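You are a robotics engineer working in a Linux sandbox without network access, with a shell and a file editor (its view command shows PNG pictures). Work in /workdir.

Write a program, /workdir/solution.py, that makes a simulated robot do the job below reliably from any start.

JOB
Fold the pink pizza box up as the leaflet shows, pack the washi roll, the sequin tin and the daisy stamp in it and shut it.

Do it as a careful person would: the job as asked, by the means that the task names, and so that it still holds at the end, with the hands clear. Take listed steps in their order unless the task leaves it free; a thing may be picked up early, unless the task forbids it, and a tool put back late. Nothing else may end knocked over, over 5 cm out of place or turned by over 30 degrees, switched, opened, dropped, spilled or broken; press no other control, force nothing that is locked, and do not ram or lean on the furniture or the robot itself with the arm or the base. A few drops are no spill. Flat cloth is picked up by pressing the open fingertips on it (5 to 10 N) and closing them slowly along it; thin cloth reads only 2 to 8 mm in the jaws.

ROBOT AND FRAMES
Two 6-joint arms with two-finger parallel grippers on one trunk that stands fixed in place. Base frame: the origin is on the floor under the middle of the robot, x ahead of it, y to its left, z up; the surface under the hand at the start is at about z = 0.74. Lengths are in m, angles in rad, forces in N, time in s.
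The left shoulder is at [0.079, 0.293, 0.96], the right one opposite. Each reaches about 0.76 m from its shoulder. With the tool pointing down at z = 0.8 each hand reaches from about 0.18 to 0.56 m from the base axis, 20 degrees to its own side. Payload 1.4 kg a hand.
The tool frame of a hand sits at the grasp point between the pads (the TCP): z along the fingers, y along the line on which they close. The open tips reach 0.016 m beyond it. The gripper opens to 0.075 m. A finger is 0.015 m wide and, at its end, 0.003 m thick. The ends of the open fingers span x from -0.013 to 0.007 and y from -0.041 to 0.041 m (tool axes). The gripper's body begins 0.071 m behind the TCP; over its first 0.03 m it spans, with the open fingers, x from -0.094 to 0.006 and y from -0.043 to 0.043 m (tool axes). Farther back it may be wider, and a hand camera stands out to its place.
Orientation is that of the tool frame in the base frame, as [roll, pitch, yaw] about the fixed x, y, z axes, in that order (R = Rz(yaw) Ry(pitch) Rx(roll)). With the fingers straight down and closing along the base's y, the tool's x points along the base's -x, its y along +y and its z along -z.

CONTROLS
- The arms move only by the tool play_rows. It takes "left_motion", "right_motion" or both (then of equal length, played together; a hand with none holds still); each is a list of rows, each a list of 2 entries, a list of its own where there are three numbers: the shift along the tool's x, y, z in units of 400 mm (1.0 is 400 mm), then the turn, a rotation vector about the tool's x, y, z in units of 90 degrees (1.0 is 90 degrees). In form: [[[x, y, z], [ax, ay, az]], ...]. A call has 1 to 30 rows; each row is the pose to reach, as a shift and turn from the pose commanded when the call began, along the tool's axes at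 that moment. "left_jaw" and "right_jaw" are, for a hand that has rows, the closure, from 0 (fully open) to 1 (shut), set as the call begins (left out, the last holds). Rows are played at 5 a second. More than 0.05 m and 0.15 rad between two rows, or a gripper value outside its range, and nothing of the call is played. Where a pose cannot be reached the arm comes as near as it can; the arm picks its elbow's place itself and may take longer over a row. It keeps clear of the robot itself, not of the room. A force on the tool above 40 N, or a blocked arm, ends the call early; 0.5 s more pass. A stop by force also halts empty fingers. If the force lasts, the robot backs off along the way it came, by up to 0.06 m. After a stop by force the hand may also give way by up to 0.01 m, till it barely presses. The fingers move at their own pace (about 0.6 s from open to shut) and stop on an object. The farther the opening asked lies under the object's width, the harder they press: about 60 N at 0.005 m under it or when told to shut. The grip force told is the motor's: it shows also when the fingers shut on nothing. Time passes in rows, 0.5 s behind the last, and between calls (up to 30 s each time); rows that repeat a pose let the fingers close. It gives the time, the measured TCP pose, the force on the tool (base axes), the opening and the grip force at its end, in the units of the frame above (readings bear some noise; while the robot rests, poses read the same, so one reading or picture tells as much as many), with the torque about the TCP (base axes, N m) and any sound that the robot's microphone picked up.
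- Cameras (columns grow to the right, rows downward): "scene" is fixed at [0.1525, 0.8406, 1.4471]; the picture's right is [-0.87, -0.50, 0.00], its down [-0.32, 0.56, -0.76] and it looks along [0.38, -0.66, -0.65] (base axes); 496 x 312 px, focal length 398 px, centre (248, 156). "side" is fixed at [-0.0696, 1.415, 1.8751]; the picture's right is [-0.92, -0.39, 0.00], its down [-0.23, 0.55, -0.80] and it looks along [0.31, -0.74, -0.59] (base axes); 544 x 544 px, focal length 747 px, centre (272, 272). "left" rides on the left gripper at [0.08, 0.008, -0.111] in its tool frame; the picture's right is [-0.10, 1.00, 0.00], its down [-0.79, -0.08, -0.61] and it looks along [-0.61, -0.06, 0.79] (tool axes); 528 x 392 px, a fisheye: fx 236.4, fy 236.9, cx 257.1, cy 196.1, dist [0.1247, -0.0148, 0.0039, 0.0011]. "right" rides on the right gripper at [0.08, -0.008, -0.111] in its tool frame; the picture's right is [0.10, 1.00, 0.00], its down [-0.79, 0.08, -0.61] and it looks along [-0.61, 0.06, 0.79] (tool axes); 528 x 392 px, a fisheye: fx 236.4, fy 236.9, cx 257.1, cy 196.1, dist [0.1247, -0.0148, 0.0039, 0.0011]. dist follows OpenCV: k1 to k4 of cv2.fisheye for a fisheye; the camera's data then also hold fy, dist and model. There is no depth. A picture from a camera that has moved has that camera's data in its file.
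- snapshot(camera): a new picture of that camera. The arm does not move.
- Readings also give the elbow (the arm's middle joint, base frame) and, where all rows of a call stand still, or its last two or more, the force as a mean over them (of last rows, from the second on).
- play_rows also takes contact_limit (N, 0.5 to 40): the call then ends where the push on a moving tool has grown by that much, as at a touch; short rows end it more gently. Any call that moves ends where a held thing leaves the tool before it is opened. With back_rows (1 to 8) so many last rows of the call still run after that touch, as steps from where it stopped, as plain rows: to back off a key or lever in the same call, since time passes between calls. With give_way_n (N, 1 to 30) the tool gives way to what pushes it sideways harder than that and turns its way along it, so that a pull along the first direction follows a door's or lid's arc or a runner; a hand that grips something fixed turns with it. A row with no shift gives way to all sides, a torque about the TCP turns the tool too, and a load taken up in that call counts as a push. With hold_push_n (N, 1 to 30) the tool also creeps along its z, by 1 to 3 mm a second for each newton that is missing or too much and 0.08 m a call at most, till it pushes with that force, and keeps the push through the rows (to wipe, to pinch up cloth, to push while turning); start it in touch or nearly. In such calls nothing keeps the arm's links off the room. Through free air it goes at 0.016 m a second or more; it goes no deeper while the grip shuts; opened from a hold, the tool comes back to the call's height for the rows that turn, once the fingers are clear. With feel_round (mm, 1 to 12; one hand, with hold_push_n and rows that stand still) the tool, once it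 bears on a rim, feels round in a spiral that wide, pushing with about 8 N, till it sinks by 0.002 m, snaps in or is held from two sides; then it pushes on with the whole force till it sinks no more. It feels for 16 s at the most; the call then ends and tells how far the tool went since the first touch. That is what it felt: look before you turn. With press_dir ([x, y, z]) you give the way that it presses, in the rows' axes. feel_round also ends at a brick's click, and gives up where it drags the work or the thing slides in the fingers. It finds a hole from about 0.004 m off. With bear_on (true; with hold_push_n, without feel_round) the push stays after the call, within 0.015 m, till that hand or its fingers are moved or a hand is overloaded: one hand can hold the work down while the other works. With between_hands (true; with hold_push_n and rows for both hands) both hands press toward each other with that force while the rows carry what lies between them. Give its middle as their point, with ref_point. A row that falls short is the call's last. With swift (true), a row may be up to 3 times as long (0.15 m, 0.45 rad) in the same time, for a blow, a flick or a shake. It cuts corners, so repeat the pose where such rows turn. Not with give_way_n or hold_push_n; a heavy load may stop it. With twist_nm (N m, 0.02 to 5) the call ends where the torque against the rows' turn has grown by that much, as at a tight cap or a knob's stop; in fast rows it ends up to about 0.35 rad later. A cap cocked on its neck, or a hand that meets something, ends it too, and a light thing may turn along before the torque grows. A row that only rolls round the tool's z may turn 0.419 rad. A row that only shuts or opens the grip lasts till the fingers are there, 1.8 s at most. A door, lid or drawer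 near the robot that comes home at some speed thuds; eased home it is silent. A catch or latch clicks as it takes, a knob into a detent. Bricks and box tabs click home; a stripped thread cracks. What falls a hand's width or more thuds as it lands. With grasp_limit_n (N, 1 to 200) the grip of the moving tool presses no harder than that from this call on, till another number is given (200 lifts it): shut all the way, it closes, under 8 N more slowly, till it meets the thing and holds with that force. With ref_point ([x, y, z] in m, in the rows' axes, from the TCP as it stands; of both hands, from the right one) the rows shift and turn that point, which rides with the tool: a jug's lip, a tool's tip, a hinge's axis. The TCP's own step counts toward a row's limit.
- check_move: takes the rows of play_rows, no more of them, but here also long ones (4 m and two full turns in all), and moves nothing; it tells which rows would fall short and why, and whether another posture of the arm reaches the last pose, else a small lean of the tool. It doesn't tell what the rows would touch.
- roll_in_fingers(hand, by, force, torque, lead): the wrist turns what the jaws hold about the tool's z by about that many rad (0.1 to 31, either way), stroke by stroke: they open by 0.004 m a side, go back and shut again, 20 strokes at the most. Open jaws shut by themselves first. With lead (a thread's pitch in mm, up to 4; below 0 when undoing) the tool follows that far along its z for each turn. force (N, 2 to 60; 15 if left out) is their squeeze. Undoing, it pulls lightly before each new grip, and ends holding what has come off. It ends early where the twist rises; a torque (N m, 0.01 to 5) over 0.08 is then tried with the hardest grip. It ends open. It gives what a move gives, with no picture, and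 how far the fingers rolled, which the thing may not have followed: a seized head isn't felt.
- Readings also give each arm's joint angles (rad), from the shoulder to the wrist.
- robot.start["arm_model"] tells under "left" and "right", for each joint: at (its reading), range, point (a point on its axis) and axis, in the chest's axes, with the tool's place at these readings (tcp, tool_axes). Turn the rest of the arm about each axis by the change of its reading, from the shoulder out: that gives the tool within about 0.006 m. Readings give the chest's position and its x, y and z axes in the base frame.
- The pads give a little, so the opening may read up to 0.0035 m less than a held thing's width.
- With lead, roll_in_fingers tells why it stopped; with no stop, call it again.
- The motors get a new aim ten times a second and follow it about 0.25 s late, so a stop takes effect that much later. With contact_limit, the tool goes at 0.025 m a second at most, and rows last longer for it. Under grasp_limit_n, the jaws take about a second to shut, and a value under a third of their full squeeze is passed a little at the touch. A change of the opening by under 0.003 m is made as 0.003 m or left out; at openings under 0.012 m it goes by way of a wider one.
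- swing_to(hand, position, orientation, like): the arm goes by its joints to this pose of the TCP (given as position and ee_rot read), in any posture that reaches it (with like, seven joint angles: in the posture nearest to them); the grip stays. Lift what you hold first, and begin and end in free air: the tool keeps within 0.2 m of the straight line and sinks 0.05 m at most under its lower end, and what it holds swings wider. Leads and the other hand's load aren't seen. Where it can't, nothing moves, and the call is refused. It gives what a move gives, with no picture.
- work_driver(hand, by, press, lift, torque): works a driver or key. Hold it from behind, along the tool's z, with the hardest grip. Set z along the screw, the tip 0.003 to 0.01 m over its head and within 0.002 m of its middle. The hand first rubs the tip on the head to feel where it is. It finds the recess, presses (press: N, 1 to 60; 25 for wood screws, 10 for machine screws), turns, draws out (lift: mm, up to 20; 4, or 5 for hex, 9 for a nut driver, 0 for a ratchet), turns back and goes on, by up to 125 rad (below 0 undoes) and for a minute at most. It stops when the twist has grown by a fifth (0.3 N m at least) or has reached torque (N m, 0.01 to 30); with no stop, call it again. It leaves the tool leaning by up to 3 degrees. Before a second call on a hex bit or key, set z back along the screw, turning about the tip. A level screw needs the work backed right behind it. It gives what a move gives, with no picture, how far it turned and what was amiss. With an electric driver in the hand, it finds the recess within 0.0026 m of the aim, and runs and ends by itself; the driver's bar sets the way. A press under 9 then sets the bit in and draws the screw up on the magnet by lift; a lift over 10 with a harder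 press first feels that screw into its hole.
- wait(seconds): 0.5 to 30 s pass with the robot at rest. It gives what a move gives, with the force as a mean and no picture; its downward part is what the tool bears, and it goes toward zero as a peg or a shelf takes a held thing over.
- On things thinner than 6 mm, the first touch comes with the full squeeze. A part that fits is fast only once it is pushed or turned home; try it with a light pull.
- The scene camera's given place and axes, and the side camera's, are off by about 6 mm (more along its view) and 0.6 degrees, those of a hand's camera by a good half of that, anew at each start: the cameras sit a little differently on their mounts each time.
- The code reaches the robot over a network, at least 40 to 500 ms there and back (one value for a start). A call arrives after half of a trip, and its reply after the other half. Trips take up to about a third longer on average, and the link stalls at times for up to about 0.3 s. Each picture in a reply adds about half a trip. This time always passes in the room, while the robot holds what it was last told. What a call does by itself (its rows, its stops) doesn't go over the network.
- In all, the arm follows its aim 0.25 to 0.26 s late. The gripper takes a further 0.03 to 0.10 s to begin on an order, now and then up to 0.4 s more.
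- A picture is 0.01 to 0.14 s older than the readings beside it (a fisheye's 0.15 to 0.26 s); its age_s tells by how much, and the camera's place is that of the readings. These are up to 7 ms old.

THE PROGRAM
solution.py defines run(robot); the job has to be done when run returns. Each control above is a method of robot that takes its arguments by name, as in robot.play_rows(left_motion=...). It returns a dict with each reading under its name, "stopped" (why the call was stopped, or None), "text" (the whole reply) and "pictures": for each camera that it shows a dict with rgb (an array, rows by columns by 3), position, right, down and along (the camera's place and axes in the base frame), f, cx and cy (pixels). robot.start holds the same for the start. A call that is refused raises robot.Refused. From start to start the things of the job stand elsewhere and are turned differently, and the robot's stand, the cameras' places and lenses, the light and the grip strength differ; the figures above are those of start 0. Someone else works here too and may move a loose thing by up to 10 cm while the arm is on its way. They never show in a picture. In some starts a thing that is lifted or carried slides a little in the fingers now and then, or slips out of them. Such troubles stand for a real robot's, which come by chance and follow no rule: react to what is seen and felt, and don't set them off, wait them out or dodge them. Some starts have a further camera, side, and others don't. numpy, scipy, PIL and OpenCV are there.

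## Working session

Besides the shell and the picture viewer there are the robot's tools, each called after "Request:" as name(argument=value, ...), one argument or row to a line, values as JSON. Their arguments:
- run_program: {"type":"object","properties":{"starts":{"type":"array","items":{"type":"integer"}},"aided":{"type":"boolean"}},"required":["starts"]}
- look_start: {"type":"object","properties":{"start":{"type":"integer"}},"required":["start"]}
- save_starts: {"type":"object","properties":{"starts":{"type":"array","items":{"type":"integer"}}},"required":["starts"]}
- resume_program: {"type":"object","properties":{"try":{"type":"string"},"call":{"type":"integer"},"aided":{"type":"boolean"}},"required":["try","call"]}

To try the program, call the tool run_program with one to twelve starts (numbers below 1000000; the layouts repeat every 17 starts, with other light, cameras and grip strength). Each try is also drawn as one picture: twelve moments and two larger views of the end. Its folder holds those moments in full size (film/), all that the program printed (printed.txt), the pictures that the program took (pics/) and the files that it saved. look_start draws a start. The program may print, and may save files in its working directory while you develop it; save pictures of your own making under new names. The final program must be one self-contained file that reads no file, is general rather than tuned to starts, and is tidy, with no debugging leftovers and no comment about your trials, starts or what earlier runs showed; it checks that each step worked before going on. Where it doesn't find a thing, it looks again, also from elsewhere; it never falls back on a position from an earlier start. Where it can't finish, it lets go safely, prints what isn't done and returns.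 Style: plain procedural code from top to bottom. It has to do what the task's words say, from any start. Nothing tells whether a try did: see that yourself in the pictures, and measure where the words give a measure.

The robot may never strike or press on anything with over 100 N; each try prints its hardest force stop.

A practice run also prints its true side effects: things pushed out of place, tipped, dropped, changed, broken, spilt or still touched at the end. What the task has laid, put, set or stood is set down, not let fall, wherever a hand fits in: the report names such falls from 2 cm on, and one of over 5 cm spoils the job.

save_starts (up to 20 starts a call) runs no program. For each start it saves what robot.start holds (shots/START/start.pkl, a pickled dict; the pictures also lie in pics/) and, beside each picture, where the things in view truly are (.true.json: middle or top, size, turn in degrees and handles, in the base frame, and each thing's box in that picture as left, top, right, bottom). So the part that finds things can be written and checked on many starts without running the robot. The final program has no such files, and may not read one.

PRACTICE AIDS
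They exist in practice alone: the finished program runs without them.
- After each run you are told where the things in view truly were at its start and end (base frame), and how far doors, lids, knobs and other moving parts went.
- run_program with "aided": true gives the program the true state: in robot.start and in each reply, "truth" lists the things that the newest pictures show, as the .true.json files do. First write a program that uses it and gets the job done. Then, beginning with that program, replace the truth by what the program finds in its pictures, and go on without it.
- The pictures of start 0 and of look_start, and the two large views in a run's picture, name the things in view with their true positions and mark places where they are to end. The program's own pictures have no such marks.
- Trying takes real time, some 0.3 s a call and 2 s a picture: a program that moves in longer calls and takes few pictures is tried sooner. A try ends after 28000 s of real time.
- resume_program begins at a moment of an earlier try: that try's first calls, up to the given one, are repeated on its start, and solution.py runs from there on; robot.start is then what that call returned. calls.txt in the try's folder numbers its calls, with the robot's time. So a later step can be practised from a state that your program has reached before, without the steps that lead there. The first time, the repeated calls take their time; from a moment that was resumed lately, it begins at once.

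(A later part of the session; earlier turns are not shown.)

```bash
cd /workdir; cat src/40_box.py src/50_see.py
```

```text
# ---------------------------------------------------------------- the box
# Panels of the flat blank in mm: parent, a point of the crease, the crease's axis, the outline.

BOARD = 0.0028


def both_sides(name, parent, pivot, axis, outline):
    mirrored = [(-x, y) for x, y in outline[::-1]]
    parents = [side + " " + parent if parent == "side" else parent for side in ("right", "left")]
    return {"right " + name: (parents[0], pivot, axis, outline),
            "left " + name: (parents[1], (-pivot[0], pivot[1]), (axis[0], -axis[1]), mirrored)}


def symmetric(half):
    return half + [(-x, y) for x, y in half[::-1]]


PANELS = {
    "floor": (None, (0, 0), (1, 0), symmetric([(76.5, -69.2), (76.5, 69.2)])),
    **both_sides("side", "floor", (76.5, 0), (0, -1), [(76.5, -65.8), (124.8, -65.8), (124.8, 65.8), (76.5, 65.8)]),
    **both_sides("front ear", "side", (0, -65.8), (-1, 0),
                 [(79.5, -65.8), (79.5, -124.5), (113, -124.5), (123, -105.5), (123, -65.8)]),
    **both_sides("back ear", "side", (0, 65.8), (1, 0),
                 [(79.5, 65.8), (123, 65.8), (123, 101), (113, 120.5), (79.5, 120.5)]),
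    "front wall": ("floor", (0, -69.2), (-1, 0), symmetric([(77.7, -117.1), (77.7, -69.2)])),
    "wall top": ("front wall", (0, -117.1), (-1, 0), symmetric([(74.4, -123.8), (74.4, -117.1)])),
    "inner wall": ("wall top", (0, -123.8), (-1, 0), symmetric([(72, -169.3), (74.4, -123.8)])),
    "back wall": ("floor", (0, 69.2), (1, 0), symmetric([(76.5, 69.2), (76.5, 117)])),
    "lid": ("back wall", (0, 117), (1, 0), symmetric([(72.3, 117), (72.3, 245.8)])),
    **both_sides("wing", "lid", (71.7, 0), (0, -1),
                 [(72.3, 123), (84, 129.5), (94, 139.5), (104, 152.5), (112.5, 168), (112.5, 222.5), (72.3, 238)]),
    "flap": ("lid", (0, 245.8), (1, 0), symmetric([(68.5, 245.8), (56.5, 284.5)]))}
OUTLINES = {name: np.array([(x, y, 0) for x, y in panel[3]]) * MM for name, panel in PANELS.items()}


def panel_poses(angles):
    """For crease angles (rad, by name): where each panel's flat outline stands in the box's frame."""
    poses = {"floor": pose((0, 0, BOARD / 2))}
    for name, (parent, pivot, axis, _) in PANELS.items():
        if parent:
            at, rot = np.array([*pivot, 0]) * MM, turn((*axis, 0), angles[name])
            poses[name] = poses[parent] @ pose(at - rot @ at, rot)
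    return poses


def placed_panels(x):
    frame = box_pose(x)
    return {name: frame @ m for name, m in panel_poses(dict(zip(HINGES, x[HINGE_SLOTS]))).items()}


def edge_samples():
    """Points along the panels' outlines: panel, place, direction along the edge."""
    samples = []
    for number, outline in enumerate(OUTLINES.values()):
        for a, b in zip(outline, np.roll(outline, -1, 0)):
            length = np.linalg.norm(b - a)
            count = int((length - 0.004) / 0.004)
            for s in np.linspace(0.002, length - 0.002, count + 2)[1:-1] if length > 0.009 else ():
                samples.append((number, a + (b - a) * s / length, (b - a) / length))
    return [np.array(column) for column in zip(*samples)]


EDGE_PANEL, EDGE_POINT, EDGE_ALONG = edge_samples()


def first_hit(panels, origin, directions):
    """For rays from one point: distance to the nearest panel (inf for none) and that panel's number."""
    nearest, which = np.full(len(directions), np.inf), np.full(len(directions), -1)
    for number, (name, outline) in enumerate(OUTLINES.items()):
        back = inverse(panels[name])
        start, ways = apply(back, origin), directions @ back[:3, :3].T
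        sides = np.roll(outline, -1, 0) - outline
        outward = np.c_[sides[:, 1], -sides[:, 0]] / np.linalg.norm(sides, axis=1)[:, None]
        for face in (-BOARD / 2, 0, BOARD / 2):
            far = (face - start[2]) / (ways[:, 2] + 1e-12)
            spots = start[:2] + far[:, None] * ways[:, :2]
            inside = (spots @ outward.T - (outline[:, :2] * outward).sum(1) < 0).all(1) & (far > 0) & (far < nearest)
            nearest[inside], which[inside] = far[inside], number
    return nearest, which
# ---------------------------------------------------------------- seeing

OPEN_TIPS = np.array([[0.006, -0.0386, 0], [0.006, 0.0386, 0]])


def project(picture, points):
    """Pixels of points given in the camera's frame."""
    x, y, z = np.moveaxis(points, -1, 0)
    if picture.get("model") == "fisheye":
        off = np.hypot(x, y) + 1e-12
        scale = fisheye_radius(picture, np.arctan2(off, z)) / off
    else:
        scale = 1 / np.maximum(z, 1e-6)
    return np.stack([picture["cx"] + picture["f"] * x * scale,
                     picture["cy"] + picture.get("fy", picture["f"]) * y * scale], -1)


def fisheye_radius(picture, angle):
    return angle * np.polyval([*picture["dist"][::-1], 1], angle ** 2)


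def rays(picture, pixels):
    """Directions, in the camera's frame, through pixels."""
    x = (pixels[..., 0] - picture["cx"]) / picture["f"]
    y = (pixels[..., 1] - picture["cy"]) / picture.get("fy", picture["f"])
    off = np.hypot(x, y) + 1e-12
    if picture.get("model") == "fisheye":
        angles = np.linspace(0, 1.6, 800)
        angle = np.interp(off, fisheye_radius(picture, angles), angles)
    else:
        angle = np.arctan(off)
    return np.stack([x / off * np.sin(angle), y / off * np.sin(angle), np.cos(angle)], -1)


def take(rig, camera):
    """A picture, with what is needed to tell where it was taken from."""
    shot = SimpleNamespace(camera=camera, picture=rig.robot.snapshot(camera=camera)["pictures"][camera])
    if camera in HANDS:
        shot.arm = read_joints(rig, camera), rig.heading[camera], rig.push[camera]
        shot.mount = rig.mount[camera]
    shot.rgb = shot.picture["rgb"].astype(np.float32) + 2
    shot.pink = np.log(shot.rgb[..., 2] / shot.rgb[..., 1])
    shot.red = np.log(shot.rgb[..., 0] / shot.rgb[..., 1])
    shot.bright = np.log(shot.rgb.mean(-1))
    return shot


def camera_pose(x, shot):
    if shot.camera in HANDS:
        return true_tip(x, shot.camera, *shot.arm) @ shot.mount @ nudge(x[SLOT[shot.camera, "mount"]])
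    return given_camera(shot.picture) @ nudge(x[SLOT[shot.camera]])


def camera_slots(shot):
    if shot.camera in HANDS:
        return np.concatenate([SLOT[shot.camera, name] for name in ARM_ERRORS])
    return SLOT[shot.camera]


def sample(image, pixels):
    return map_coordinates(image, [pixels[..., 1], pixels[..., 0]], order=1, cval=np.nan)


def slopes(function, x, slots):
    """A function's value and its derivatives by some of the unknowns."""
    value = function(x)
    matrix = np.zeros((len(value), len(x)))
    for slot in slots:
        moved = x.copy()
        moved[slot] += 1e-6
        matrix[:, slot] = (function(moved) - value) / 1e-6
    return value, matrix


def kalman(x, cov, matrix, misses, weights):
    """Update with misses = measured - predicted, each weighed by one over its variance."""
    information = (matrix * weights[:, None]).T @ matrix
    cov = np.linalg.solve(np.eye(len(x)) + cov @ information, cov)
    cov = (cov + cov.T) / 2
    return x + cov @ matrix.T @ (weights * misses), cov


def find_fingertip(shot, near):
    """The pixel of the dark point of a finger, or None."""
    u, v = np.round(near).astype(int) - (18, 16)
    window = cv2.resize(np.exp(shot.bright[v:v + 40, u:u + 36]), None, fx=4, fy=4, interpolation=cv2.INTER_CUBIC)
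    dark, light = np.percentile(window[-40:], 10), np.median(window[:60])
    if light < 1.8 * dark:
        return None
    _, labels, stats, _ = cv2.connectedComponentsWithStats((window < (dark + light) / 2).astype(np.uint8))
    rows, columns = np.nonzero(labels == 1 + stats[1:, cv2.CC_STAT_AREA].argmax())
    top = rows < rows.min() + 8
    if rows.min() == 0 or np.ptp(columns[top]) > 32:
        return None
    return np.array([u + (columns[top].mean() + 0.5) / 4 - 0.5, v + rows.min() / 4 - 0.5])


def fit_fingertips(rig, shot):
    """Learn from the open fingers how the hand's camera sits. True if both tips were seen."""
    slot = SLOT[shot.camera, "mount"]

    def pixels(x):
        return project(shot.picture, apply(inverse(shot.mount @ nudge(x[slot])), OPEN_TIPS)).ravel()

    expected, matrix = slopes(pixels, rig.x, slot)
    found = [find_fingertip(shot, near) for near in expected.reshape(2, 2)]
    if any(tip is None for tip in found):
        return False
    rig.x, rig.cov = kalman(rig.x, rig.cov, matrix, np.ravel(found) - expected, np.full(4, 0.5 ** -2))
    return True


def edge_places(x, points, which):
    stack = np.array(list(placed_panels(x).values()))[which]
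    return np.einsum("nij,nj->ni", stack[:, :3, :3], points) + stack[:, :3, 3]


def silhouette(x, shot):
    """The edge samples on the box's outline in a picture: panel, point, pixel, outward normal, free width."""
    camera, panels = camera_pose(x, shot), placed_panels(x)
    back = inverse(camera)
    rots = np.array(list(panels.values()))[EDGE_PANEL, :3, :3]
    places = edge_places(x, EDGE_POINT, EDGE_PANEL)
    along = np.einsum("nij,nj->ni", rots, EDGE_ALONG)
    across = np.cross(along, places - camera[:3, 3])
    across /= np.linalg.norm(across, axis=1)[:, None]
    across *= np.sign((across * np.cross(along, rots[:, :, 2])).sum(1))[:, None]
    points = EDGE_POINT + np.outer(np.sign((across * rots[:, :, 2]).sum(1)), Z) * BOARD / 2
    places = edge_places(x, points, EDGE_PANEL)
    pixels = project(shot.picture, apply(back, places))
    ahead = project(shot.picture, apply(back, places + along * 1e-4)) - pixels
    normals = np.c_[ahead[:, 1], -ahead[:, 0]] / (np.linalg.norm(ahead, axis=1)[:, None] + 1e-12)
    normals *= np.sign((normals * (project(shot.picture, apply(back, places + across * 1e-4)) - pixels)).sum(1))[:, None]
    height, width = shot.pink.shape
    keep = (pixels > 3).all(1) & (pixels < (width - 4, height - 4)).all(1) & (apply(back, places)[:, 2] > 0.02)
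    for offset in (0.7, 2.5, 5):
        ways = rays(shot.picture, pixels + offset * normals) @ camera[:3, :3].T
        keep &= first_hit(panels, camera[:3, 3], ways)[1] < 0
    return EDGE_PANEL[keep], points[keep], pixels[keep], normals[keep]


def find_edges(shot, pixels, normals, reach):
    """How far along each normal the pink ends (nan where it doesn't)."""
    steps = np.arange(-reach.max() - 3, reach.max() + 3.1, 0.5)
    line = pixels[:, None] + steps[:, None] * normals[:, None]
    sideways = np.c_[normals[:, 1], -normals[:, 0]][:, None]
    pink, red, bright = (sum(sample(image, line + k * sideways) for k in (-1.5, 0, 1.5)) / 3
                         for image in (shot.pink, shot.red, shot.bright))
    fall = (pink[:, :-4] - pink[:, 4:])[:, 4:-4]
    steps = steps[6:-6]
    plausible = ((bright[:, 12:] > bright[:, :-12] - 0.7) & (bright[:, :-12] > bright[:, 12:] - 1.3)
                 & (red[:, :-12] > red[:, 12:] - 0.03) & (np.abs(steps) <= reach[:, None]))
    score = np.nan_to_num(np.where(plausible, fall, 0)) * (1 - 0.3 * (steps / reach[:, None]) ** 2)
    rows, best = np.arange(len(pixels)), np.clip(score.argmax(1), 1, len(steps) - 2)
    a, b, c = fall[rows, best - 1], fall[rows, best], fall[rows, best + 1]
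    peak = (score[rows, best] > 0.08) & (b >= a) & (b >= c)
    return np.where(peak, steps[best] + 0.25 * (a - c) / (a - 2 * b + c - 1e-9), np.nan)


def fit_box(rig, shot):
    """Update the filter from the box's outline in a picture. Gives the share of the outline that fitted."""
    slots = np.concatenate([camera_slots(shot), SLOT["box"], HINGE_SLOTS])
    x, cov = rig.x, rig.cov
    for widest in (36, 24, 14, 8, 5, 3, 3):
        which, points, pixels, normals = silhouette(x, shot)
        if len(pixels) < 10:
            return 0.0

        def outward(state):
            seen = apply(inverse(camera_pose(state, shot)), edge_places(state, points, which))
            return (project(shot.picture, seen) * normals).sum(1)

        _, matrix = slopes(outward, x, slots)
        reach = np.clip(3 * np.sqrt(np.einsum("ni,ij,nj->n", matrix, rig.cov, matrix)), 3, widest)
        offsets = find_edges(shot, pixels, normals, reach)
        found = np.isfinite(offsets)
        misses = np.nan_to_num(offsets) + matrix @ (x - rig.x)
        left = np.nan_to_num(offsets)
        for scale in (0.5, 0.3, 0.2):
            weights = found / (1 + (left / np.maximum(scale * reach, 0.7)) ** 2) ** 2 / (0.6 + reach / 8) ** 2
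            x, cov = kalman(rig.x, rig.cov, matrix, misses, weights)
            left = misses - matrix @ (x - rig.x)
    share = np.mean(found & (np.abs(left) < 1.2))
    if share > 0.3:
        rig.x, rig.cov = x, cov
    return share
```

```bash
cd /workdir; cat src/60_hand.py src/62_look.py src/65_drag.py
```

```text
# ---------------------------------------------------------------- placing a hand

def hand_pose(hand, at, pointing, closing):
    """Fingertips at a place, pointing one way and closing along another; the wrist the easier way round."""
    z = unit(pointing)
    y = unit(closing - (closing @ z) * z)
    choices = [pose(at, np.array([np.cross(s * y, z), s * y, z]).T) for s in (1, -1)]
    return max(choices, key=lambda tip: joint_room(hand, tip))


def easy_pose(hand, at, tilt=None, roll=0.0):
    """Fingertips at a place, tilted away from the shoulder (by default as reach asks) and rolled about the fingers."""
    out = np.asarray(at) - arm_base(hand)
    if tilt is None:
        tilt = np.interp(np.hypot(out[0], out[1]), [0.25, 0.42, 0.55, 0.64], [0, 12, 27, 42])
    return pose(at, turn(Z, np.arctan2(out[1], out[0])) @ turn(Y, -tilt * DEG) @ turn(Z, roll * DEG) @ DOWN)


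def pressing_pose(hand, spot):
    """Shut fingers standing on a spot with their lower corner."""
    return easy_pose(hand, spot) @ pose((-0.006, 0, 0))


def parked(hand):
    return easy_pose(hand, (0.3, 0.45 if hand == "left" else -0.2, 0.93), 0)


HAND_BALLS = np.array([[-8, 0, -15, 18], [-25, 0, -45, 32], [-25, 20, -85, 40], [-25, -20, -85, 40], [-70, 20, -85, 38],
                       [-70, -20, -85, 38], [-44, 0, -135, 32], [-44, 0, -185, 36], [25, 0, -142, 20],
                       [55, 0, -142, 20], [86, 0, -138, 22]]) * MM


def arm_balls(hand, tip):
    """Middles and radii of balls that cover a hand and its forearm."""
    places, rots, _ = links(hand, joints_for(hand, tip))
    arm = [places[4] + rots[3][:, 0] * 0.06] + list(np.linspace(places[2], places[3], 6))
    return np.vstack([apply(tip, HAND_BALLS[:, :3]), arm]), np.r_[HAND_BALLS[:, 3], np.full(len(arm), 0.045)]


def arm_gap(left, right):
    """The free distance between the two arms, given as balls."""
    return (np.linalg.norm(left[0][:, None] - right[0], axis=2) - left[1][:, None] - right[1]).min()


def hand_gap(tip, points, gap=0.0):
    """The least free distance between the fingers, with the body behind them, and some points."""
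    x, y, z = apply(inverse(tip), points).T
    wedge = np.max([z, x - 0.006, (z - x - 0.006) * 0.7, np.abs(y) - np.minimum(gap / 2 + 0.002 - 0.42 * z, 0.048 + gap / 4),
                    -0.1 - x, -0.11 - z], axis=0)
    balls = HAND_BALLS[6:]
    return min(wedge.min(), (np.linalg.norm(np.c_[x, y, z][:, None] - balls[:, :3], axis=2) - balls[:, 3]).min())
# ---------------------------------------------------------------- looking

CELL = 0.004


def face_points(x):
    """Points spread evenly over all panels, in the box's frame."""
    panels = panel_poses(dict(zip(HINGES, x[HINGE_SLOTS])))
    grid = np.mgrid[-120:121:12, -163:281:12, :1].reshape(3, -1).T * MM
    points = []
    for name, outline in OUTLINES.items():
        contour = outline[:, :2].astype(np.float32)
        points += [apply(panels[name], p) for p in grid if cv2.pointPolygonTest(contour, tuple(p[:2]), False) >= 0]
    return np.array(points)


def box_votes(x, shot, places):
    """For places in the room: 1 where the picture shows pink there, -1 where it shows wood, else 0."""
    magenta = gaussian_filter(shot.pink + shot.red, 1)
    votes = (shot.bright > 3.8) * (((magenta > 0.2) & (shot.pink < 0.2)) * 1.0 - ((magenta < -0.04) & (shot.pink < -0.18)))
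    seen = apply(inverse(camera_pose(x, shot)), places)
    return np.nan_to_num(sample(votes, project(shot.picture, seen))) * (seen[..., 2] > 0.02)


def search_box(rig, shots, reach, swing):
    """Try all places within a reach and a turn of the believed one, and take the one that is most pink."""
    here, points = rig.x[SLOT["box"]].copy(), face_points(rig.x)
    half, margin = int(reach / CELL), int(0.33 / CELL)
    steps = np.arange(-half - margin, half + margin + 1) * CELL
    grid = np.stack(np.meshgrid(here[0] + steps, here[1] + steps, [TABLE], indexing="ij"), -1)[:, :, 0]
    levels = np.round(points[:, 2] / 0.008).astype(int)
    maps = {level: sum(box_votes(rig.x, shot, grid + Z * level * 0.008) for shot in shots).astype(np.float32)
            for level in set(levels)}
    best = (-np.inf, here)
    for yaw in here[2] + np.arange(-swing, swing + 1e-6, 2.5 * DEG):
        cells = np.round(points @ turn(Z, yaw).T / CELL).astype(int) + margin
        total = sum(maps[level][i:i + 2 * half + 1, j:j + 2 * half + 1] for level, (i, j, _) in zip(levels, cells))
        i, j = np.unravel_index(total.argmax(), total.shape)
        if total[i, j] > best[0]:
            best = (total[i, j], [here[0] + (i - half) * CELL, here[1] + (j - half) * CELL, yaw])
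    if best[0] > 0.2 * len(points):
        forget(rig, "box", [0.008, 0.008, 0.05], best[1])


def look(rig, *cameras, reach=0.0, swing=0.6):
    """Fit the box in new pictures, searching for it first if a reach is given. Gives the best share that fitted."""
    shots = [take(rig, camera) for camera in cameras]
    if reach:
        search_box(rig, shots, reach, swing)
    return max([fit_box(rig, shot) for shot in shots])


def learn_arms(rig):
    """Show each hand's camera the box from several postures, which tells that arm's errors."""
    for hand in ("right", "left"):
        middle = box_pose(rig.x)[:3, 3]
        out = middle - arm_base(hand)
        spot = middle - unit(out * [1, 1, 0]) * max(0.06, np.hypot(out[0], out[1]) - 0.52)
        for tilt, roll, height in ((20, 0, 0.16), (30, -60, 0.10), (35, 50, 0.08), (25, 0, 0.07)):
            travel(rig, 0.07, **{hand: easy_pose(hand, spot + Z * height, tilt, roll)})
            shot = take(rig, hand)
            if height > 0.15:
                fit_fingertips(rig, shot)
            fit_box(rig, shot)
        if hand == "right":
            travel(rig, right=easy_pose(hand, (0.33, -0.15, 0.88)))
# ---------------------------------------------------------------- sliding the box about

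TRAY_LINE, LEAFLET_LINE, EDGE_LINE = 0.075, 0.64, 0.30
DRAG_PUSH = 5.0


def frame_at(place):
    return pose((place[0], place[1], TABLE), turn(Z, place[2]))


def slide_path(rig, goal):
    """Places (x, y, yaw) to the goal: first away from the tray and the leaflet, then round, then in."""
    here = rig.x[SLOT["box"]].copy()
    goal = np.array([goal[0], goal[1], here[2] + (goal[2] - here[2] + np.pi) % (2 * np.pi) - np.pi])
    panels = panel_poses(dict(zip(HINGES, rig.x[HINGE_SLOTS])))
    corners = np.vstack([apply(panels[name], OUTLINES[name]) for name in PANELS])
    marks = [here]
    for place in np.linspace(here, goal, int(abs(goal[2] - here[2]) / 0.1) + 1, endpoint=False):
        spread = apply(frame_at(place), corners)
        marks.append(place + [min(LEAFLET_LINE - spread[:, 0].max(), 0), max(TRAY_LINE - spread[:, 1].min(), 0), 0])
    marks.append(goal)
    return [place for a, b in zip(marks, marks[1:])
            for place in np.linspace(a, b, int(np.linalg.norm((b - a) * [1, 1, 0.15]) / 0.012) + 2)[1:]]


def pick_spots(rig, places, spots):
    """The spots for the two hands that take the box farthest along the places, and how far that is."""
    frames = [box_pose(rig.x)] + [frame_at(place) for place in places]
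    balls = {hand: [] for hand in HANDS}
    for hand in HANDS:
        for spot in spots:
            balls[hand].append([])
            for frame in frames:
                at = apply(frame, spot)
                tip = pressing_pose(hand, at)
                if at[0] < EDGE_LINE or joint_room(hand, tip) < 0.1:
                    break
                balls[hand][-1].append(arm_balls(hand, tip))
    best = (0, 0, None, None)
    for left, left_balls in zip(spots, balls["left"]):
        for right, right_balls in zip(spots, balls["right"]):
            gaps = [arm_gap(a, b) for a, b in zip(left_balls, right_balls)]
            count = np.argmax(np.array(gaps + [0]) < 0.025) - 1
            apart = np.linalg.norm(left - right)
            if apart > 0.11 and (count, -abs(apart - 0.2)) > best[:2]:
                best = (count, -abs(apart - 0.2), left, right)
    if best[0] < 1:
        raise Trouble("the box lies where the two hands can't slide it")
    return {"left": best[2], "right": best[3]}, best[0]


def slide_once(rig, goal, spots):
    """Press on the box with both hands and slide it toward the goal as far as they can go."""
    places = slide_path(rig, goal)
    chosen, count = pick_spots(rig, places, [np.array([x, y, 2.8]) * MM for x, y in spots])
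    frames = [box_pose(rig.x)] + [frame_at(place) for place in places[:count]]
    down = {hand: pressing_pose(hand, apply(frames[0], spot)) for hand, spot in chosen.items()}
    travel(rig, jaws={"left": 1, "right": 1}, **{hand: shifted(tip, 0.015 * Z) for hand, tip in down.items()})
    follow(rig, {hand: between(rig.aim[hand], tip, 0.004) for hand, tip in down.items()})
    bear(rig, left=-DRAG_PUSH * Z, right=-DRAG_PUSH * Z)
    paths, pushes = {}, {}
    for hand, spot in chosen.items():
        track = np.array([apply(frame, spot) for frame in frames])
        moves = np.diff(track, axis=0)
        paths[hand] = [pressing_pose(hand, at) for at in track[1:]]
        pushes[hand] = DRAG_PUSH * (0.6 * moves / (np.linalg.norm(moves, axis=1)[:, None] + 0.001) - Z)
    follow(rig, paths, pushes)
    bear(rig, left=-DRAG_PUSH * Z, right=-DRAG_PUSH * Z)
    bear(rig, left=NO_PUSH, right=NO_PUSH)
    follow(rig, {hand: between(rig.aim[hand], raised(hand, rig.aim[hand], 0.11), 0.012) for hand in HANDS},
           jaws={"left": 0, "right": 0})
    rig.x[SLOT["box"]] = places[count - 1]
    print(chosen, count, len(places), (places[count - 1] * [1e3, 1e3, 57.3]).round())
```

```bash
cd /workdir; cat src/70_fold.py; cat dev/harness.py dev/lib.py dev/mont.py dev/last.py; cat solution.py
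```

```text
# ---------------------------------------------------------------- working on panels

JAW_SPAN = 0.075
SET_SHARE = 0.59


def jaw_for(gap):
    return 1 - gap / JAW_SPAN


def other(hand):
    return "left" if hand == "right" else "right"


def bent(rig, angles, place=None):
    """The unknowns with some creases at other angles (degrees), and perhaps the box at another place."""
    x = rig.x.copy()
    for hinge, angle in angles.items():
        x[SLOT[hinge]] = angle * DEG
    if place is not None:
        x[SLOT["box"]] = place
    return x


def states(a, b, step=5 * DEG):
    """The box's states on the way from a (left out) to b."""
    change = np.abs(b - a)
    count = int(max(change[HINGE_SLOTS].max() / step, (change[SLOT["box"]] / (0.01, 0.01, 0.06)).max())) + 1
    return np.linspace(a, b, count + 1)[1:]


def grip_on(panel, at, pointing, side):
    """A hand's pose on a panel, in the flat blank's frame (mm); side tells which way round the hand is."""
    z = unit([*pointing, 0])
    return SimpleNamespace(panel=panel, pose=pose(np.array([*at, 0]) * MM, np.array([np.cross(side * Z, z), side * Z, z]).T))


def gripping(x, grip):
    return placed_panels(x)[grip.panel] @ grip.pose


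def backed(tip, distance):
    return tip @ pose((0, 0, -distance))


def bend(rig, hand, grip, angles, place=None, push=None):
    """Take a pinched panel to new crease angles, or slide the box by it."""
    goal = bent(rig, angles, place)
    follow(rig, {hand: [gripping(x, grip) for x in states(rig.x, goal)]}, None if push is None else {hand: push})
    rig.x = goal


def set_jaw(rig, hand, gap, rows=5):
    follow(rig, {hand: [rig.aim[hand]]}, jaws={hand: jaw_for(gap)}, rest=rows)


def let_go(rig, hand, back=0.04):
    bear(rig, **{hand: NO_PUSH})
    set_jaw(rig, hand, 0.03, 3)
    go(rig, hand, backed(rig.aim[hand], back), step=0.01)


def hold_down(rig, hand, spot, force):
    """Press shut fingers on a spot (mm, in the box's frame)."""
    tip = pressing_pose(hand, apply(box_pose(rig.x), np.array([*spot, 2.8]) * MM))
    travel(rig, jaws={hand: 1}, **{hand: shifted(tip, 0.015 * Z)})
    go(rig, hand, tip, step=0.004)
    bear(rig, **{hand: -force * Z})


def lift_off(rig, hand, height=0.09):
    bear(rig, **{hand: NO_PUSH})
    go(rig, hand, raised(hand, rig.aim[hand], height), step=0.012)


def shovel(hand, at, inward, lean, gap):
    """The hand leaning back from a level direction, with its lower fingertip at a place."""
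    pointing = inward * np.sin(lean * DEG) - Z * np.cos(lean * DEG)
    upward = inward * np.cos(lean * DEG) + Z * np.sin(lean * DEG)
    return hand_pose(hand, at + upward * gap / 2, pointing, upward)


def felt(rig, hand, point, height):
    """Learn from a touch that a point of the hand is at a known height."""
    arm = read_joints(rig, hand), rig.heading[hand], rig.push[hand]
    slots = np.concatenate([SLOT[hand, name] for name in ARM_ERRORS])
    expected, matrix = slopes(lambda x: apply(true_tip(x, hand, *arm), point)[2:], rig.x, slots)
    loosen(rig, (hand, "drift"), [0, 0, 0.003, 0, 0, 0])
    rig.x, rig.cov = kalman(rig.x, rig.cov, matrix, height - expected, np.array([0.0005 ** -2]))


def get_under(rig, hand, edge, inward):
    """Raise a flat edge by friction with one corner of a fingertip, and swing the other corner under it."""
    gap = 0.03
    plain = shovel(hand, edge, inward, 20, gap)[:3, :3]
    along = np.cross(Z, inward)
    corner = np.array([-0.006, -np.sign(plain[:, 1] @ inward) * gap / 2, 0])
    side = np.sign(plain[:, 0] @ along)

    def placed(ahead, up, roll, yaw, lean=0):
        rot = turn(along, -lean * DEG) @ turn(Z, side * yaw * DEG) @ turn(inward, -side * roll * DEG) @ plain
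        return pose(edge + (ahead * inward + up * Z) * MM - rot @ corner, rot)

    travel(rig, jaws={hand: jaw_for(gap)}, **{hand: placed(-14, 14, 0, 15)})
    go(rig, hand, placed(-12, 0, 0, 15), step=0.005, push=-4 * Z, rest=2)
    felt(rig, hand, corner, TABLE + 0.001)
    go(rig, hand, placed(0, 0, 0, 15), step=0.003, push=4 * inward - 3 * Z)
    marks = np.array([[0, 0, 0, 0, 15, 0, 4, -3], [3, 0, 0, 0, 15, 0, 7.5, -2], [12, 0, 15, 20, 15, 0, 7.5, 0],
                      [20, 0, 15, 20, -20, 0, 7.5, 0], [27, 5, 15, 20, -20, 30, 3, 0], [29, 10, 15, 20, -20, 30, 2, 0]])
    rows = np.array([np.interp(np.arange(1, 30), marks[:, 0], column) for column in marks.T[1:]]).T
    follow(rig, {hand: [placed(*row[:5]) for row in rows]}, {hand: rows[:, 5:] @ [inward, Z]})


def sweep(rig, hand, panel, spot, angles, inward, leans, force, gap=0.035):
    """Push a panel round with the lower fingertip on its outer face."""
    steps = states(rig.x, bent(rig, angles))
    frames = [placed_panels(x)[panel] for x in steps]
    path = [shovel(hand, apply(frame, (spot[0] * MM, spot[1] * MM, -BOARD / 2)), inward, lean, gap)
            for frame, lean in zip(frames, np.linspace(*leans, len(frames)))]
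    pushes = [frame[:3, 2] * force * min((k + 1) / 3, 1) + rig.push[hand] * max(1 - (k + 1) / 3, 0) for k, frame in enumerate(frames)]
    follow(rig, {hand: path}, {hand: pushes}, {hand: jaw_for(gap)})
    rig.x = steps[-1]


def ready(hand):
    return easy_pose(hand, (0.33, 0.36 if hand == "left" else 0.03, 0.87))


def stand_back(rig):
    travel(rig, 0.1, jaws={"left": 0, "right": 0}, **{hand: ready(hand) for hand in HANDS})


def standing_edges(x):
    places = edge_places(x, EDGE_POINT, EDGE_PANEL)
    return places[places[:, 2] > TABLE + 0.012]


def choose_hold(rig, hand, work, later, spots):
    """The spot to press on that leaves most room for the other hand's poses and the standing panels."""
    others = [arm_balls(other(hand), tip) for tip in work]
    edges = np.vstack([standing_edges(x) for x in states(rig.x, later, 30 * DEG)] + [standing_edges(rig.x)])

    def room(spot):
        tip = pressing_pose(hand, apply(box_pose(rig.x), np.array([*spot, 2.8]) * MM))
        if tip[0, 3] < EDGE_LINE or joint_room(hand, tip) < 0.08 or tip[2, 2] > -np.cos(33 * DEG):
            return -1
        balls = arm_balls(hand, tip)
        return min(3 * hand_gap(tip, edges), *(arm_gap(balls, b) for b in others))

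    spot = max(spots, key=room)
    return spot, room(spot)


def reach_of(rig, hand, grip, hinge, angle):
    """How far toward an angle a hand can turn a panel in one grip."""
    reached = crease(rig, hinge)
    if joint_room(hand, backed(gripping(rig.x, grip), 0.04)) > 0.05:
        for x in states(rig.x, bent(rig, {hinge: angle})):
            if joint_room(hand, gripping(x, grip)) < 0.05:
                break
            reached = float(x[SLOT[hinge][0]]) / DEG
    return reached


def pinch(rig, hand, grip, gap=0.04, height=0.09):
    """Come down on a panel's edge and shut the fingers on it. True if it is between them."""
    tip = gripping(rig.x, grip)
    travel(rig, height, jaws={hand: jaw_for(gap)}, **{hand: backed(tip, 0.04)})
    go(rig, hand, tip, step=0.006)
    set_jaw(rig, hand, 0)
    print("gap", rig.reply[hand + "_finger_gap"], rig.reply[hand + "_gripper_force"])
    return rig.reply[hand + "_finger_gap"] > 0.0008


def carry(rig, hand, grips, *places):
    """Pinch a wall and slide the box by it through some places (x, y, yaw in degrees)."""
    marks = [rig.x] + [bent(rig, {}, (px, py, yaw * DEG)) for px, py, yaw in places]
    turns = np.round((rig.x[SLOT["box"][2]] - marks[1][SLOT["box"][2]]) / (2 * np.pi))
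    rig.x[SLOT["box"][2]] -= turns * 2 * np.pi
    way = [rig.x] + [x for a, b in zip(marks, marks[1:]) for x in states(a, b)]
    grip = max(grips, key=lambda g: min(joint_room(hand, gripping(x, g)) for x in way))
    if not pinch(rig, hand, grip):
        let_go(rig, hand)
        raise Trouble("the wall wasn't between the fingers")
    follow(rig, {hand: [shifted(gripping(x, grip), 0.002 * Z) for x in way]}, rest=2)
    rig.x[SLOT["box"]] = way[-1][SLOT["box"]]
    let_go(rig, hand)
    loosen(rig, "box", [0.004, 0.004, 0.03])
import sys,pickle,time,os,traceback
import lib
from lib import *
SHORT={'left side':'Ls','right side':'Rs','left front ear':'Lfe','right front ear':'Rfe','left back ear':'Lbe','right back ear':'Rbe','front wall':'fw','wall top':'top','inner wall':'in','back wall':'bw','lid':'lid','left lid wing':'Lw','right lid wing':'Rw','lid flap':'flap'}
class Spy:
    def __init__(s,robot): s.r=robot;s.start=robot.start;s.Refused=robot.Refused;s.n=0;s.log=[];s.truth=robot.start.get('truth',[]);s.rig=None;s.t=robot.start['time']
    def __getattr__(s,name):
        def f(**kw):
            s.n+=1
            r=getattr(s.r,name)(**kw)
            if 'truth' in r: s.truth=r['truth']
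            s.t=r.get('time',s.t)
            odd=[k+': '+str(r[k])[:150] for k in r if not k.startswith(('left_','right_','chest','left joints','right joints')) and k not in ('time','text','pictures','truth') and r[k] is not None]
            if odd: print('   [%d]'%s.n,odd)
            s.log.append(dict(n=s.n,name=name,kw=kw,r={k:v for k,v in r.items() if k!='text'},rig=pack(s.rig) if s.rig else None))
            return r
        return f
def pack(rig):
    import copy
    return {k:copy.deepcopy(v) for k,v in vars(rig).items() if k!='robot'}
def angles(rig):
    return {SHORT[t['name'][15:]]:t['now'] for t in rig.robot.truth if 'now' in t}
def tell(rig,tag='',hands=(),keys=None):
    a=angles(rig);b=[t for t in rig.robot.truth if t['name']=='pink pizza box']
    s=f"[{rig.robot.n} {rig.robot.t:.0f}s] {tag} "+' '.join(f'{k}={a[k]:.0f}' for k in SHORT.values() if k in a and (abs(a[k])>0.9 if keys is None else k in keys))
    if b: s+=f" box {b[0]['centre'][0]*1e3:.0f},{b[0]['centre'][1]*1e3:.0f},{b[0]['yaw']:.0f}"+(f" tilt {b[0]['tilt']}" if b[0]['tilt'] else '')
    B=inverse(box_pose(rig.x))
    if b:
        e=rig.x[SLOT['box']]-truth_box(rig.robot.truth);s+=f" est{e[0]*1e3:+.0f}{e[1]*1e3:+.0f}{((e[2]/DEG+180)%360-180):+.0f}"
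    for h in hands:
        p=(B@tip_pose(rig,h))[:3,3]*1e3;e=p-(B@rig.aim[h])[:3,3]*1e3
        s+=f" |{h[0]} at {p[0]:.0f},{p[1]:.0f},{p[2]:.1f} err {e[0]:.1f},{e[1]:.1f},{e[2]:.1f} F {np.round(B[:3,:3]@rig.reply[h+'_wrist_force']).astype(int)}"
    print(s)
def mark(rig,name):
    d=pack(rig);d['n']=rig.robot.n
    pickle.dump(d,open(f'mark_{name}.pkl','wb'));print(f'MARK {name} call {rig.robot.n}')
def begin(robot,resume=None):
    spy=Spy(robot)
    if resume:
        d=pickle.load(open('/workdir/runs/%s/mark_%s.pkl'%resume,'rb'));spy.n=d.pop('n')
        rig=SimpleNamespace(robot=spy,**d)
        if not hasattr(rig,'push'): rig.push={'left':np.zeros(3),'right':-Z*8}
        if 'left_position' in robot.start: rig.reply=robot.start
    else: rig=new_rig(spy)
    spy.rig=rig
    return rig
def finish(rig): pickle.dump(rig.robot.log,open('log.pkl','wb'))
def tz(rig,name):
    t=[t for t in rig.robot.truth if t['name']=='pink pizza box '+name]
    return round((t[0]['centre'][2]-TABLE)*1e3) if t else None
import glob
for _f in sorted(glob.glob('/workdir/src/*.py')): exec(compile(open(_f).read(),_f,'exec'))
np.set_printoptions(precision=4,suppress=True,linewidth=200)
def save(n,im): cv2.imwrite('/workdir/v/'+n+'.png',im[...,::-1])
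class Fake:
    def __init__(s,start): s.start=start;s.pics=start['pictures']
    def snapshot(s,camera): return {'pictures':s.pics}
def overlay(rig,shot,s=1,x=None,full=False):
    x=rig.x if x is None else x
    im=cv2.resize(shot.picture['rgb'],None,fx=s,fy=s,interpolation=cv2.INTER_CUBIC)
    px=silhouette(x,shot)[2]
    if full: px=project(shot.picture,apply(inverse(camera_pose(x,shot)),edge_places(x,EDGE_POINT,EDGE_PANEL)))
    for u,v in (px+0.5)*s:
        if 1<=u<im.shape[1]-1 and 1<=v<im.shape[0]-1: im[int(v),int(u)]=(0,0,255);im[int(v)-(s>1),int(u)]=(0,0,255)
    return im
def truth_box(T):
    b=[t for t in T if t['name']=='pink pizza box']
    return np.array([*b[0]['centre'][:2],b[0]['yaw']*DEG]) if b else None
import sys,glob,cv2,numpy as np
run=sys.argv[1];sel=sys.argv[2];sc=float(sys.argv[3]) if len(sys.argv)>3 else 1;cols=int(sys.argv[4]) if len(sys.argv)>4 else 3
d=glob.glob(f'/workdir/runs/{run}*')[0]
fs=[f for f in sorted(glob.glob(d+'/pics/*.png')) if not f.split('/')[-1].startswith('000')]
if sel=='film': fs=sorted(glob.glob(d+'/film/*.png'))
else: fs=eval('fs[%s]'%sel) if ':' in sel else [fs[int(i)] for i in sel.split(',')]
ims=[]
for f in fs:
    im=cv2.imread(f)
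    if 'left' in f or 'right' in f: im=im[:300]
    im=cv2.resize(im,None,fx=sc,fy=sc,interpolation=cv2.INTER_CUBIC if sc>=1 else cv2.INTER_AREA)
    cv2.putText(im,f.split('/')[-1][:-4],(4,14),0,0.5,(0,255,0),1);ims.append(im)
H=max(i.shape[0] for i in ims);W=max(i.shape[1] for i in ims)
ims=[np.pad(i,((0,H-i.shape[0]),(0,W-i.shape[1]),(0,0))) for i in ims]
while len(ims)%cols: ims.append(ims[0]*0)
cv2.imwrite('/workdir/v/a.png',np.vstack([np.hstack(ims[i:i+cols]) for i in range(0,len(ims),cols)]))
import sys,glob,pickle; sys.path.insert(0,'/workdir/dev')
from lib import *
L=pickle.load(open(glob.glob(f'/workdir/runs/{sys.argv[1]}*')[0]+'/log.pkl','rb'))
e=L[-1];r=e['r'];rig=SimpleNamespace(**e['rig'])
print({k:v for k,v in r.items() if k not in('pictures','truth','chest axes','chest position')})
for h in HANDS:
    if h+'_motion' in e['kw']:
        print(h,len(e['kw'][h+'_motion']))
        for row in e['kw'][h+'_motion'][::3]:
            m=rig.ordered[h]@pose(np.array(row[0])*.4,spin(np.array(row[1])*np.pi/2))@inverse(TIP_TO_TCP)
            o=other(h);print(m[:3,3],joints_for(h,m),round(arm_gap(arm_balls(h,m),arm_balls(o,read_tcp(r,o)@inverse(TIP_TO_TCP)))*1e3))
import sys; sys.path.insert(0,'/workdir/dev')
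from harness import *
def run(robot):
    rig=begin(robot,('039_start14','held'))
    try: work(rig)
    finally: finish(rig)
LEFT=[grip_on('left side',(-108,0),(1,0),s) for s in (1,-1)]
K=['Ls','Rs','Lfe','Rfe','fw','top','in','bw']
def relook(rig):
    travel(rig,.14,jaws={'left':0,'right':0},left=easy_pose('left',(.36,.32,.89)),right=easy_pose('right',(.33,-.03,.89)))
    loosen(rig,'box',[.003,.003,.02]);print(round(look(rig,'left','right'),2),end=' ')
def work(rig):
    B=box_pose(rig.x);inward=B[:3,1];h='right'
    gap=.046
    def ease(t): return max([t@pose(rot=turn(Y,s*20*DEG)) for s in (1,-1)],key=lambda m:joint_room(h,m))
    def at(fw,th,lean,d=160):
        top=min(.65*th,95)
        fr=placed_panels(bent(rig,{'front wall':fw,'wall top':top,'inner wall':th-top}))['inner wall']
        return ease(shovel(h,apply(fr,(0,-d*MM,-BOARD/2)),inward,lean,-gap-.002)),fr[:3,2]
    t=at(50,0,35)[0]
    travel(rig,.1,jaws={h:jaw_for(gap)},right=shifted(t,-inward*.03))
    def seg(a,b,n):
        rows=np.linspace(a,b,n+1)[1:];P=[at(*r[:3]) for r in rows]
        follow(rig,{h:[p[0] for p in P]},{h:[inward*r[3]-Z*r[4] for p,r in zip(P,rows)]});
    go(rig,h,t,step=.008)
    keys=[(50,0,35,0,0),(90,0,30,.5,0),(90,30,25,3.2,2.8),(90,60,20,2,5),(90,80,12,-1.5,6),(90,100,6,-3.5,5.5),(90,135,0,-4,4)]
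    for a,b in zip(keys,keys[1:]): seg(a,b,8)
    def T(t): tell(rig,t+' %.4f %.0f'%(rig.reply['right_finger_gap'],rig.reply['right_gripper_force']),[h],K)
    def quiet(f,*a,**k):
        try: f(*a,**k)
        except Slip: pass
    go(rig,h,ease(hand_pose(h,apply(B,(0,-.0706+.015,.024)),-Z,inward)),jaw=jaw_for(.032),step=.004,push=NO_PUSH,rest=2);T('in')
    lift_off(rig,'left')
    quiet(set_jaw,rig,h,0,5);T('shut')
    for k in range(3):
        quiet(set_jaw,rig,h,.013,4);T('loose')
        quiet(go,rig,h,shifted(rig.aim[h],-Z*.004),step=.002,push=-3*Z);T('down')
        quiet(set_jaw,rig,h,0,5);T('shut')
    bear(rig,right=NO_PUSH)
    set_jaw(rig,h,.04);tell(rig,'open',[h],K)
    lift_off(rig,h,.1);rig.x=bent(rig,{'front wall':90,'wall top':90,'inner wall':90,'left side':90,'right side':90,'left front ear':90,'right front ear':90});relook(rig);tell(rig,'done')
    mark(rig,'rolled')
```

```bash
cd /workdir; cat /tmp/w1.py /tmp/w2.py /tmp/w3.py; ls runs; ls runs/044_start14 runs/044_start14/*|head -60
```

```text
import sys; sys.path.insert(0,'/workdir/dev')
from lib import *
import pickle,itertools
d=pickle.load(open('/workdir/runs/044_start14/mark_rolled.pkl','rb'));d.pop('n');rig=SimpleNamespace(**d)
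grid=np.mgrid[-120:121:6,-163:285:6,:1].reshape(3,-1).T*MM
PTS={n:np.array([p for p in grid if cv2.pointPolygonTest(o[:,:2].astype(np.float32),tuple(p[:2]),False)>=0]+list(o)) for n,o in OUTLINES.items()}
def pts(x,skip):
    P=placed_panels(x);return np.vstack([apply(P[n],PTS[n]) for n in P if n not in skip])
def front_grip(x,at=0,tilt=20):
    B=box_pose(x);t=hand_pose('right',apply(B,(at*MM,-.0658,.028)),-Z,B[:3,1])
    return max([t@pose(rot=turn(Y,s*tilt*DEG)) for s in (1,-1)],key=lambda m:joint_room('right',m))
if __name__=='__main__':
  wing=sys.argv[1]+' wing';sx=1 if sys.argv[1]=='right' else -1
  res=[]
  for place in [(.34,.18,-15),(.34,.18,3),(.35,.18,20),(.38,.17,35)]:
    for bw,s,t in itertools.product((50,70,88),(1,-1),(0,15,30,45)):
        g=grip_on(wing,(sx*101,213),(-sx*np.sin(t*DEG),-np.cos(t*DEG)),s)
        xs=[bent(rig,{'back wall':bw,wing:a},(place[0],place[1],place[2]*DEG)) for a in np.linspace(0,155,9)]
        tips=[gripping(x,g) for x in xs];R=front_grip(xs[0])
        room=min(joint_room('left',m) for m in tips+[backed(tips[0],.04)])
        if room<.03: continue
        gap=min(hand_gap(m,pts(x,[wing])) for m,x in zip(tips,xs))
        ag=min(arm_gap(arm_balls('left',m),arm_balls('right',R)) for m in tips)
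        body=min((lambda b:(b[0][:11,0]-b[1][:11]).min())(arm_balls('left',m)) for m in tips)
        res.append((gap,f'{place} bw{bw} s{s} t{t} room {room:.2f} gap {gap*1e3:.0f} arms {ag*1e3:.0f} body {body*1e3:.0f} rroom {joint_room("right",R):.2f}'))
  print(wing);print('\n'.join(r[1] for r in res if r[0]>-.004))
exec(open('/tmp/w1.py').read().split("if __name__")[0])
wing=sys.argv[1]+' wing';sx=1 if sys.argv[1]=='right' else -1
A=np.arange(0,161,10)
res=[]
for place in [(.36,.20,-60),(.36,.19,-40),(.35,.18,-20),(.35,.18,3),(.36,.18,20),(.40,.17,35)]:
    for bw,s,t in itertools.product((50,70,88),(1,-1),(0,25,45,60)):
        g=grip_on(wing,(sx*102,212),(-sx*np.sin(t*DEG),-np.cos(t*DEG)),s)
        xs=[bent(rig,{'back wall':bw,wing:a},(place[0],place[1],place[2]*DEG)) for a in A]
        tips=[gripping(x,g) for x in xs];Rb=arm_balls('right',front_grip(xs[0]))
        line=''
        for m,x in zip(tips,xs):
            if joint_room('left',m)<.03: line+='j';continue
            b=arm_balls('left',m)
            line+='b' if (b[0][:11,0]-b[1][:11]).min()<.15 else 'a' if arm_gap(b,Rb)<.0 else 'c' if hand_gap(m,pts(x,[wing]))<-.002 else '.'
        n=max(len(p) for p in ''.join(c if c=='.' else ' ' for c in line).split(' '))
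        if line.startswith('.'*11) or line[7:15]=='.'*8: res.append(f'{place} bw{bw} s{s:+d} t{t:2d} {line}')
print(wing);print('\n'.join(res))
exec(open('/tmp/w1.py').read().split("if __name__")[0])
grid=np.mgrid[-120:121:12,-163:285:12,:1].reshape(3,-1).T*MM
PTS={n:np.array([p for p in grid if cv2.pointPolygonTest(o[:,:2].astype(np.float32),tuple(p[:2]),False)>=0]+list(o)+list(EDGE_POINT[EDGE_PANEL==i][::2])) for i,(n,o) in enumerate(OUTLINES.items())}
what=sys.argv[1];rng=np.random.default_rng(int(sys.argv[2]))
sx={'left':-1,'right':1,'flap':0}[what];hinge=what+' wing' if sx else 'flap';END=150 if sx else 140
def rgrip(at,tilt,s):
    return SimpleNamespace(panel='front wall',pose=pose((at*MM,-.097,.0033),np.array([np.cross(s*Z,Y),s*Z,Y]).T@turn(Y,tilt*DEG)))
def score(p,s,rs,show=False):
    a,b=p[:4],p[4:8];t,at,rt=p[8:]
    g=grip_on(hinge,(sx*102,212),(-sx*np.sin(t*DEG),-np.cos(t*DEG)),s) if sx else grip_on('flap',(0,268),(np.sin(t*DEG),-np.cos(t*DEG)),s)
    R=rgrip(at,rt,rs);ms=[]
    for u in np.linspace(0,1,6):
        q=a+(b-a)*u;base={'back wall':q[3],hinge:u*END}
        if not sx: base.update({'left wing':88,'right wing':88})
        x=bent(rig,base,(q[0]*MM,q[1]*MM,q[2]*DEG));m=gripping(x,g);r=gripping(x,R);P=pts(x,[hinge])
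        lb,rb=arm_balls('left',m),arm_balls('right',r)
        low=P[P[:,2]<TABLE+.06]
        ms.append([min(joint_room('left',m),joint_room('left',backed(m,.04)) if u==0 else 9)/.15,joint_room('right',r)/.15,(hand_gap(m,P)+.002)/.004,arm_gap(lb,rb)/.03,((lb[0][:11,0]-lb[1][:11]).min()-.15)/.03,((rb[0][:11,0]-rb[1][:11]).min()-.13)/.03,(low[:,1].min()-.055)/.015,(.66-P[:,0].max())/.02,(q[0]-315)/15,((lb[0][:11,2]-lb[1][:11]).min()-TABLE)/.01])
    ms=np.array(ms)
    if show: print(np.round(ms.min(0),1))
    return min(ms.min(),1.3)-.0005*np.abs(a-b).sum()
lo=np.array([320,130,-70,5 if not sx else 35]*2+[0 if sx else -40,-45,-33]);hi=np.array([460,260,60,88]*2+[60 if sx else 40,45,33])
import time
t0=time.time();out=[]
for s in (1,-1):
  for rs in (1,-1):
    pop=rng.uniform(lo,hi,(40,11));pop[:,4:7]=pop[:,:3];sc=np.array([score(p,s,rs) for p in pop])
    for it in range(70):
        if it==12 and sc.max()<-2.5: break
        for i in range(len(pop)):
            a,b=pop[rng.choice(len(pop),2,replace=False)];best=pop[np.argsort(-sc)[rng.integers(5)]]
            c=np.where(rng.random(11)<.85,pop[i]+.6*(best-pop[i])+.6*(a-b),pop[i]).clip(lo,hi);v=score(c,s,rs)
            if v>sc[i]: pop[i],sc[i]=c,v
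    p=pop[sc.argmax()];print(what,s,rs,round(sc.max(),2),np.round(p).astype(int),end=' ');score(p,s,rs,True)
002_start0
003_start0
004_start16
004_start8
005_start16
006_start4
007_start8
008_start8
009_start8
010_start8
011_start8
012_start8
013_start8
014_start8
015_start8
016_start8
017_start12
017_start14
018_start14
019_start14
020_start14
021_start14
022_start14
023_start14
024_start14
025_start14
026_start14
027_start14
028_start14
029_start14
030_start14
031_start14
032_start14
033_start14
034_start14
035_start14
036_start14
037_start14
038_start14
039_start14
040_start14
041_start14
042_start14
043_start14
044_start14
runs/044_start14/calls.txt
runs/044_start14/film.png
runs/044_start14/log.pkl
runs/044_start14/mark_rolled.pkl
runs/044_start14/printed.txt
runs/044_start14/solution.py

runs/044_start14:
calls.txt
film
film.png
log.pkl
mark_rolled.pkl
pics
printed.txt
solution.py

runs/044_start14/film:
00_637s.png
01_637s.png
02_637s.png
03_671s.png
04_671s.png
05_671s.png
06_671s.png
07_671s.png
08_671s.png
09_698s.png
10_698s.png
11_698s.png

runs/044_start14/pics:
333_left.json
333_left.png
334_right.json
334_right.png
```

```bash
cd /workdir; ls v | head -50; python3 dev/mont.py 044 0: 1.3 2; cat /tmp/o3
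```

```text
a.png
all_scene_a.png
all_scene_b.png
all_side.png
s0_left.png
s0_right.png
s0_scene.png
s0_side.png
```

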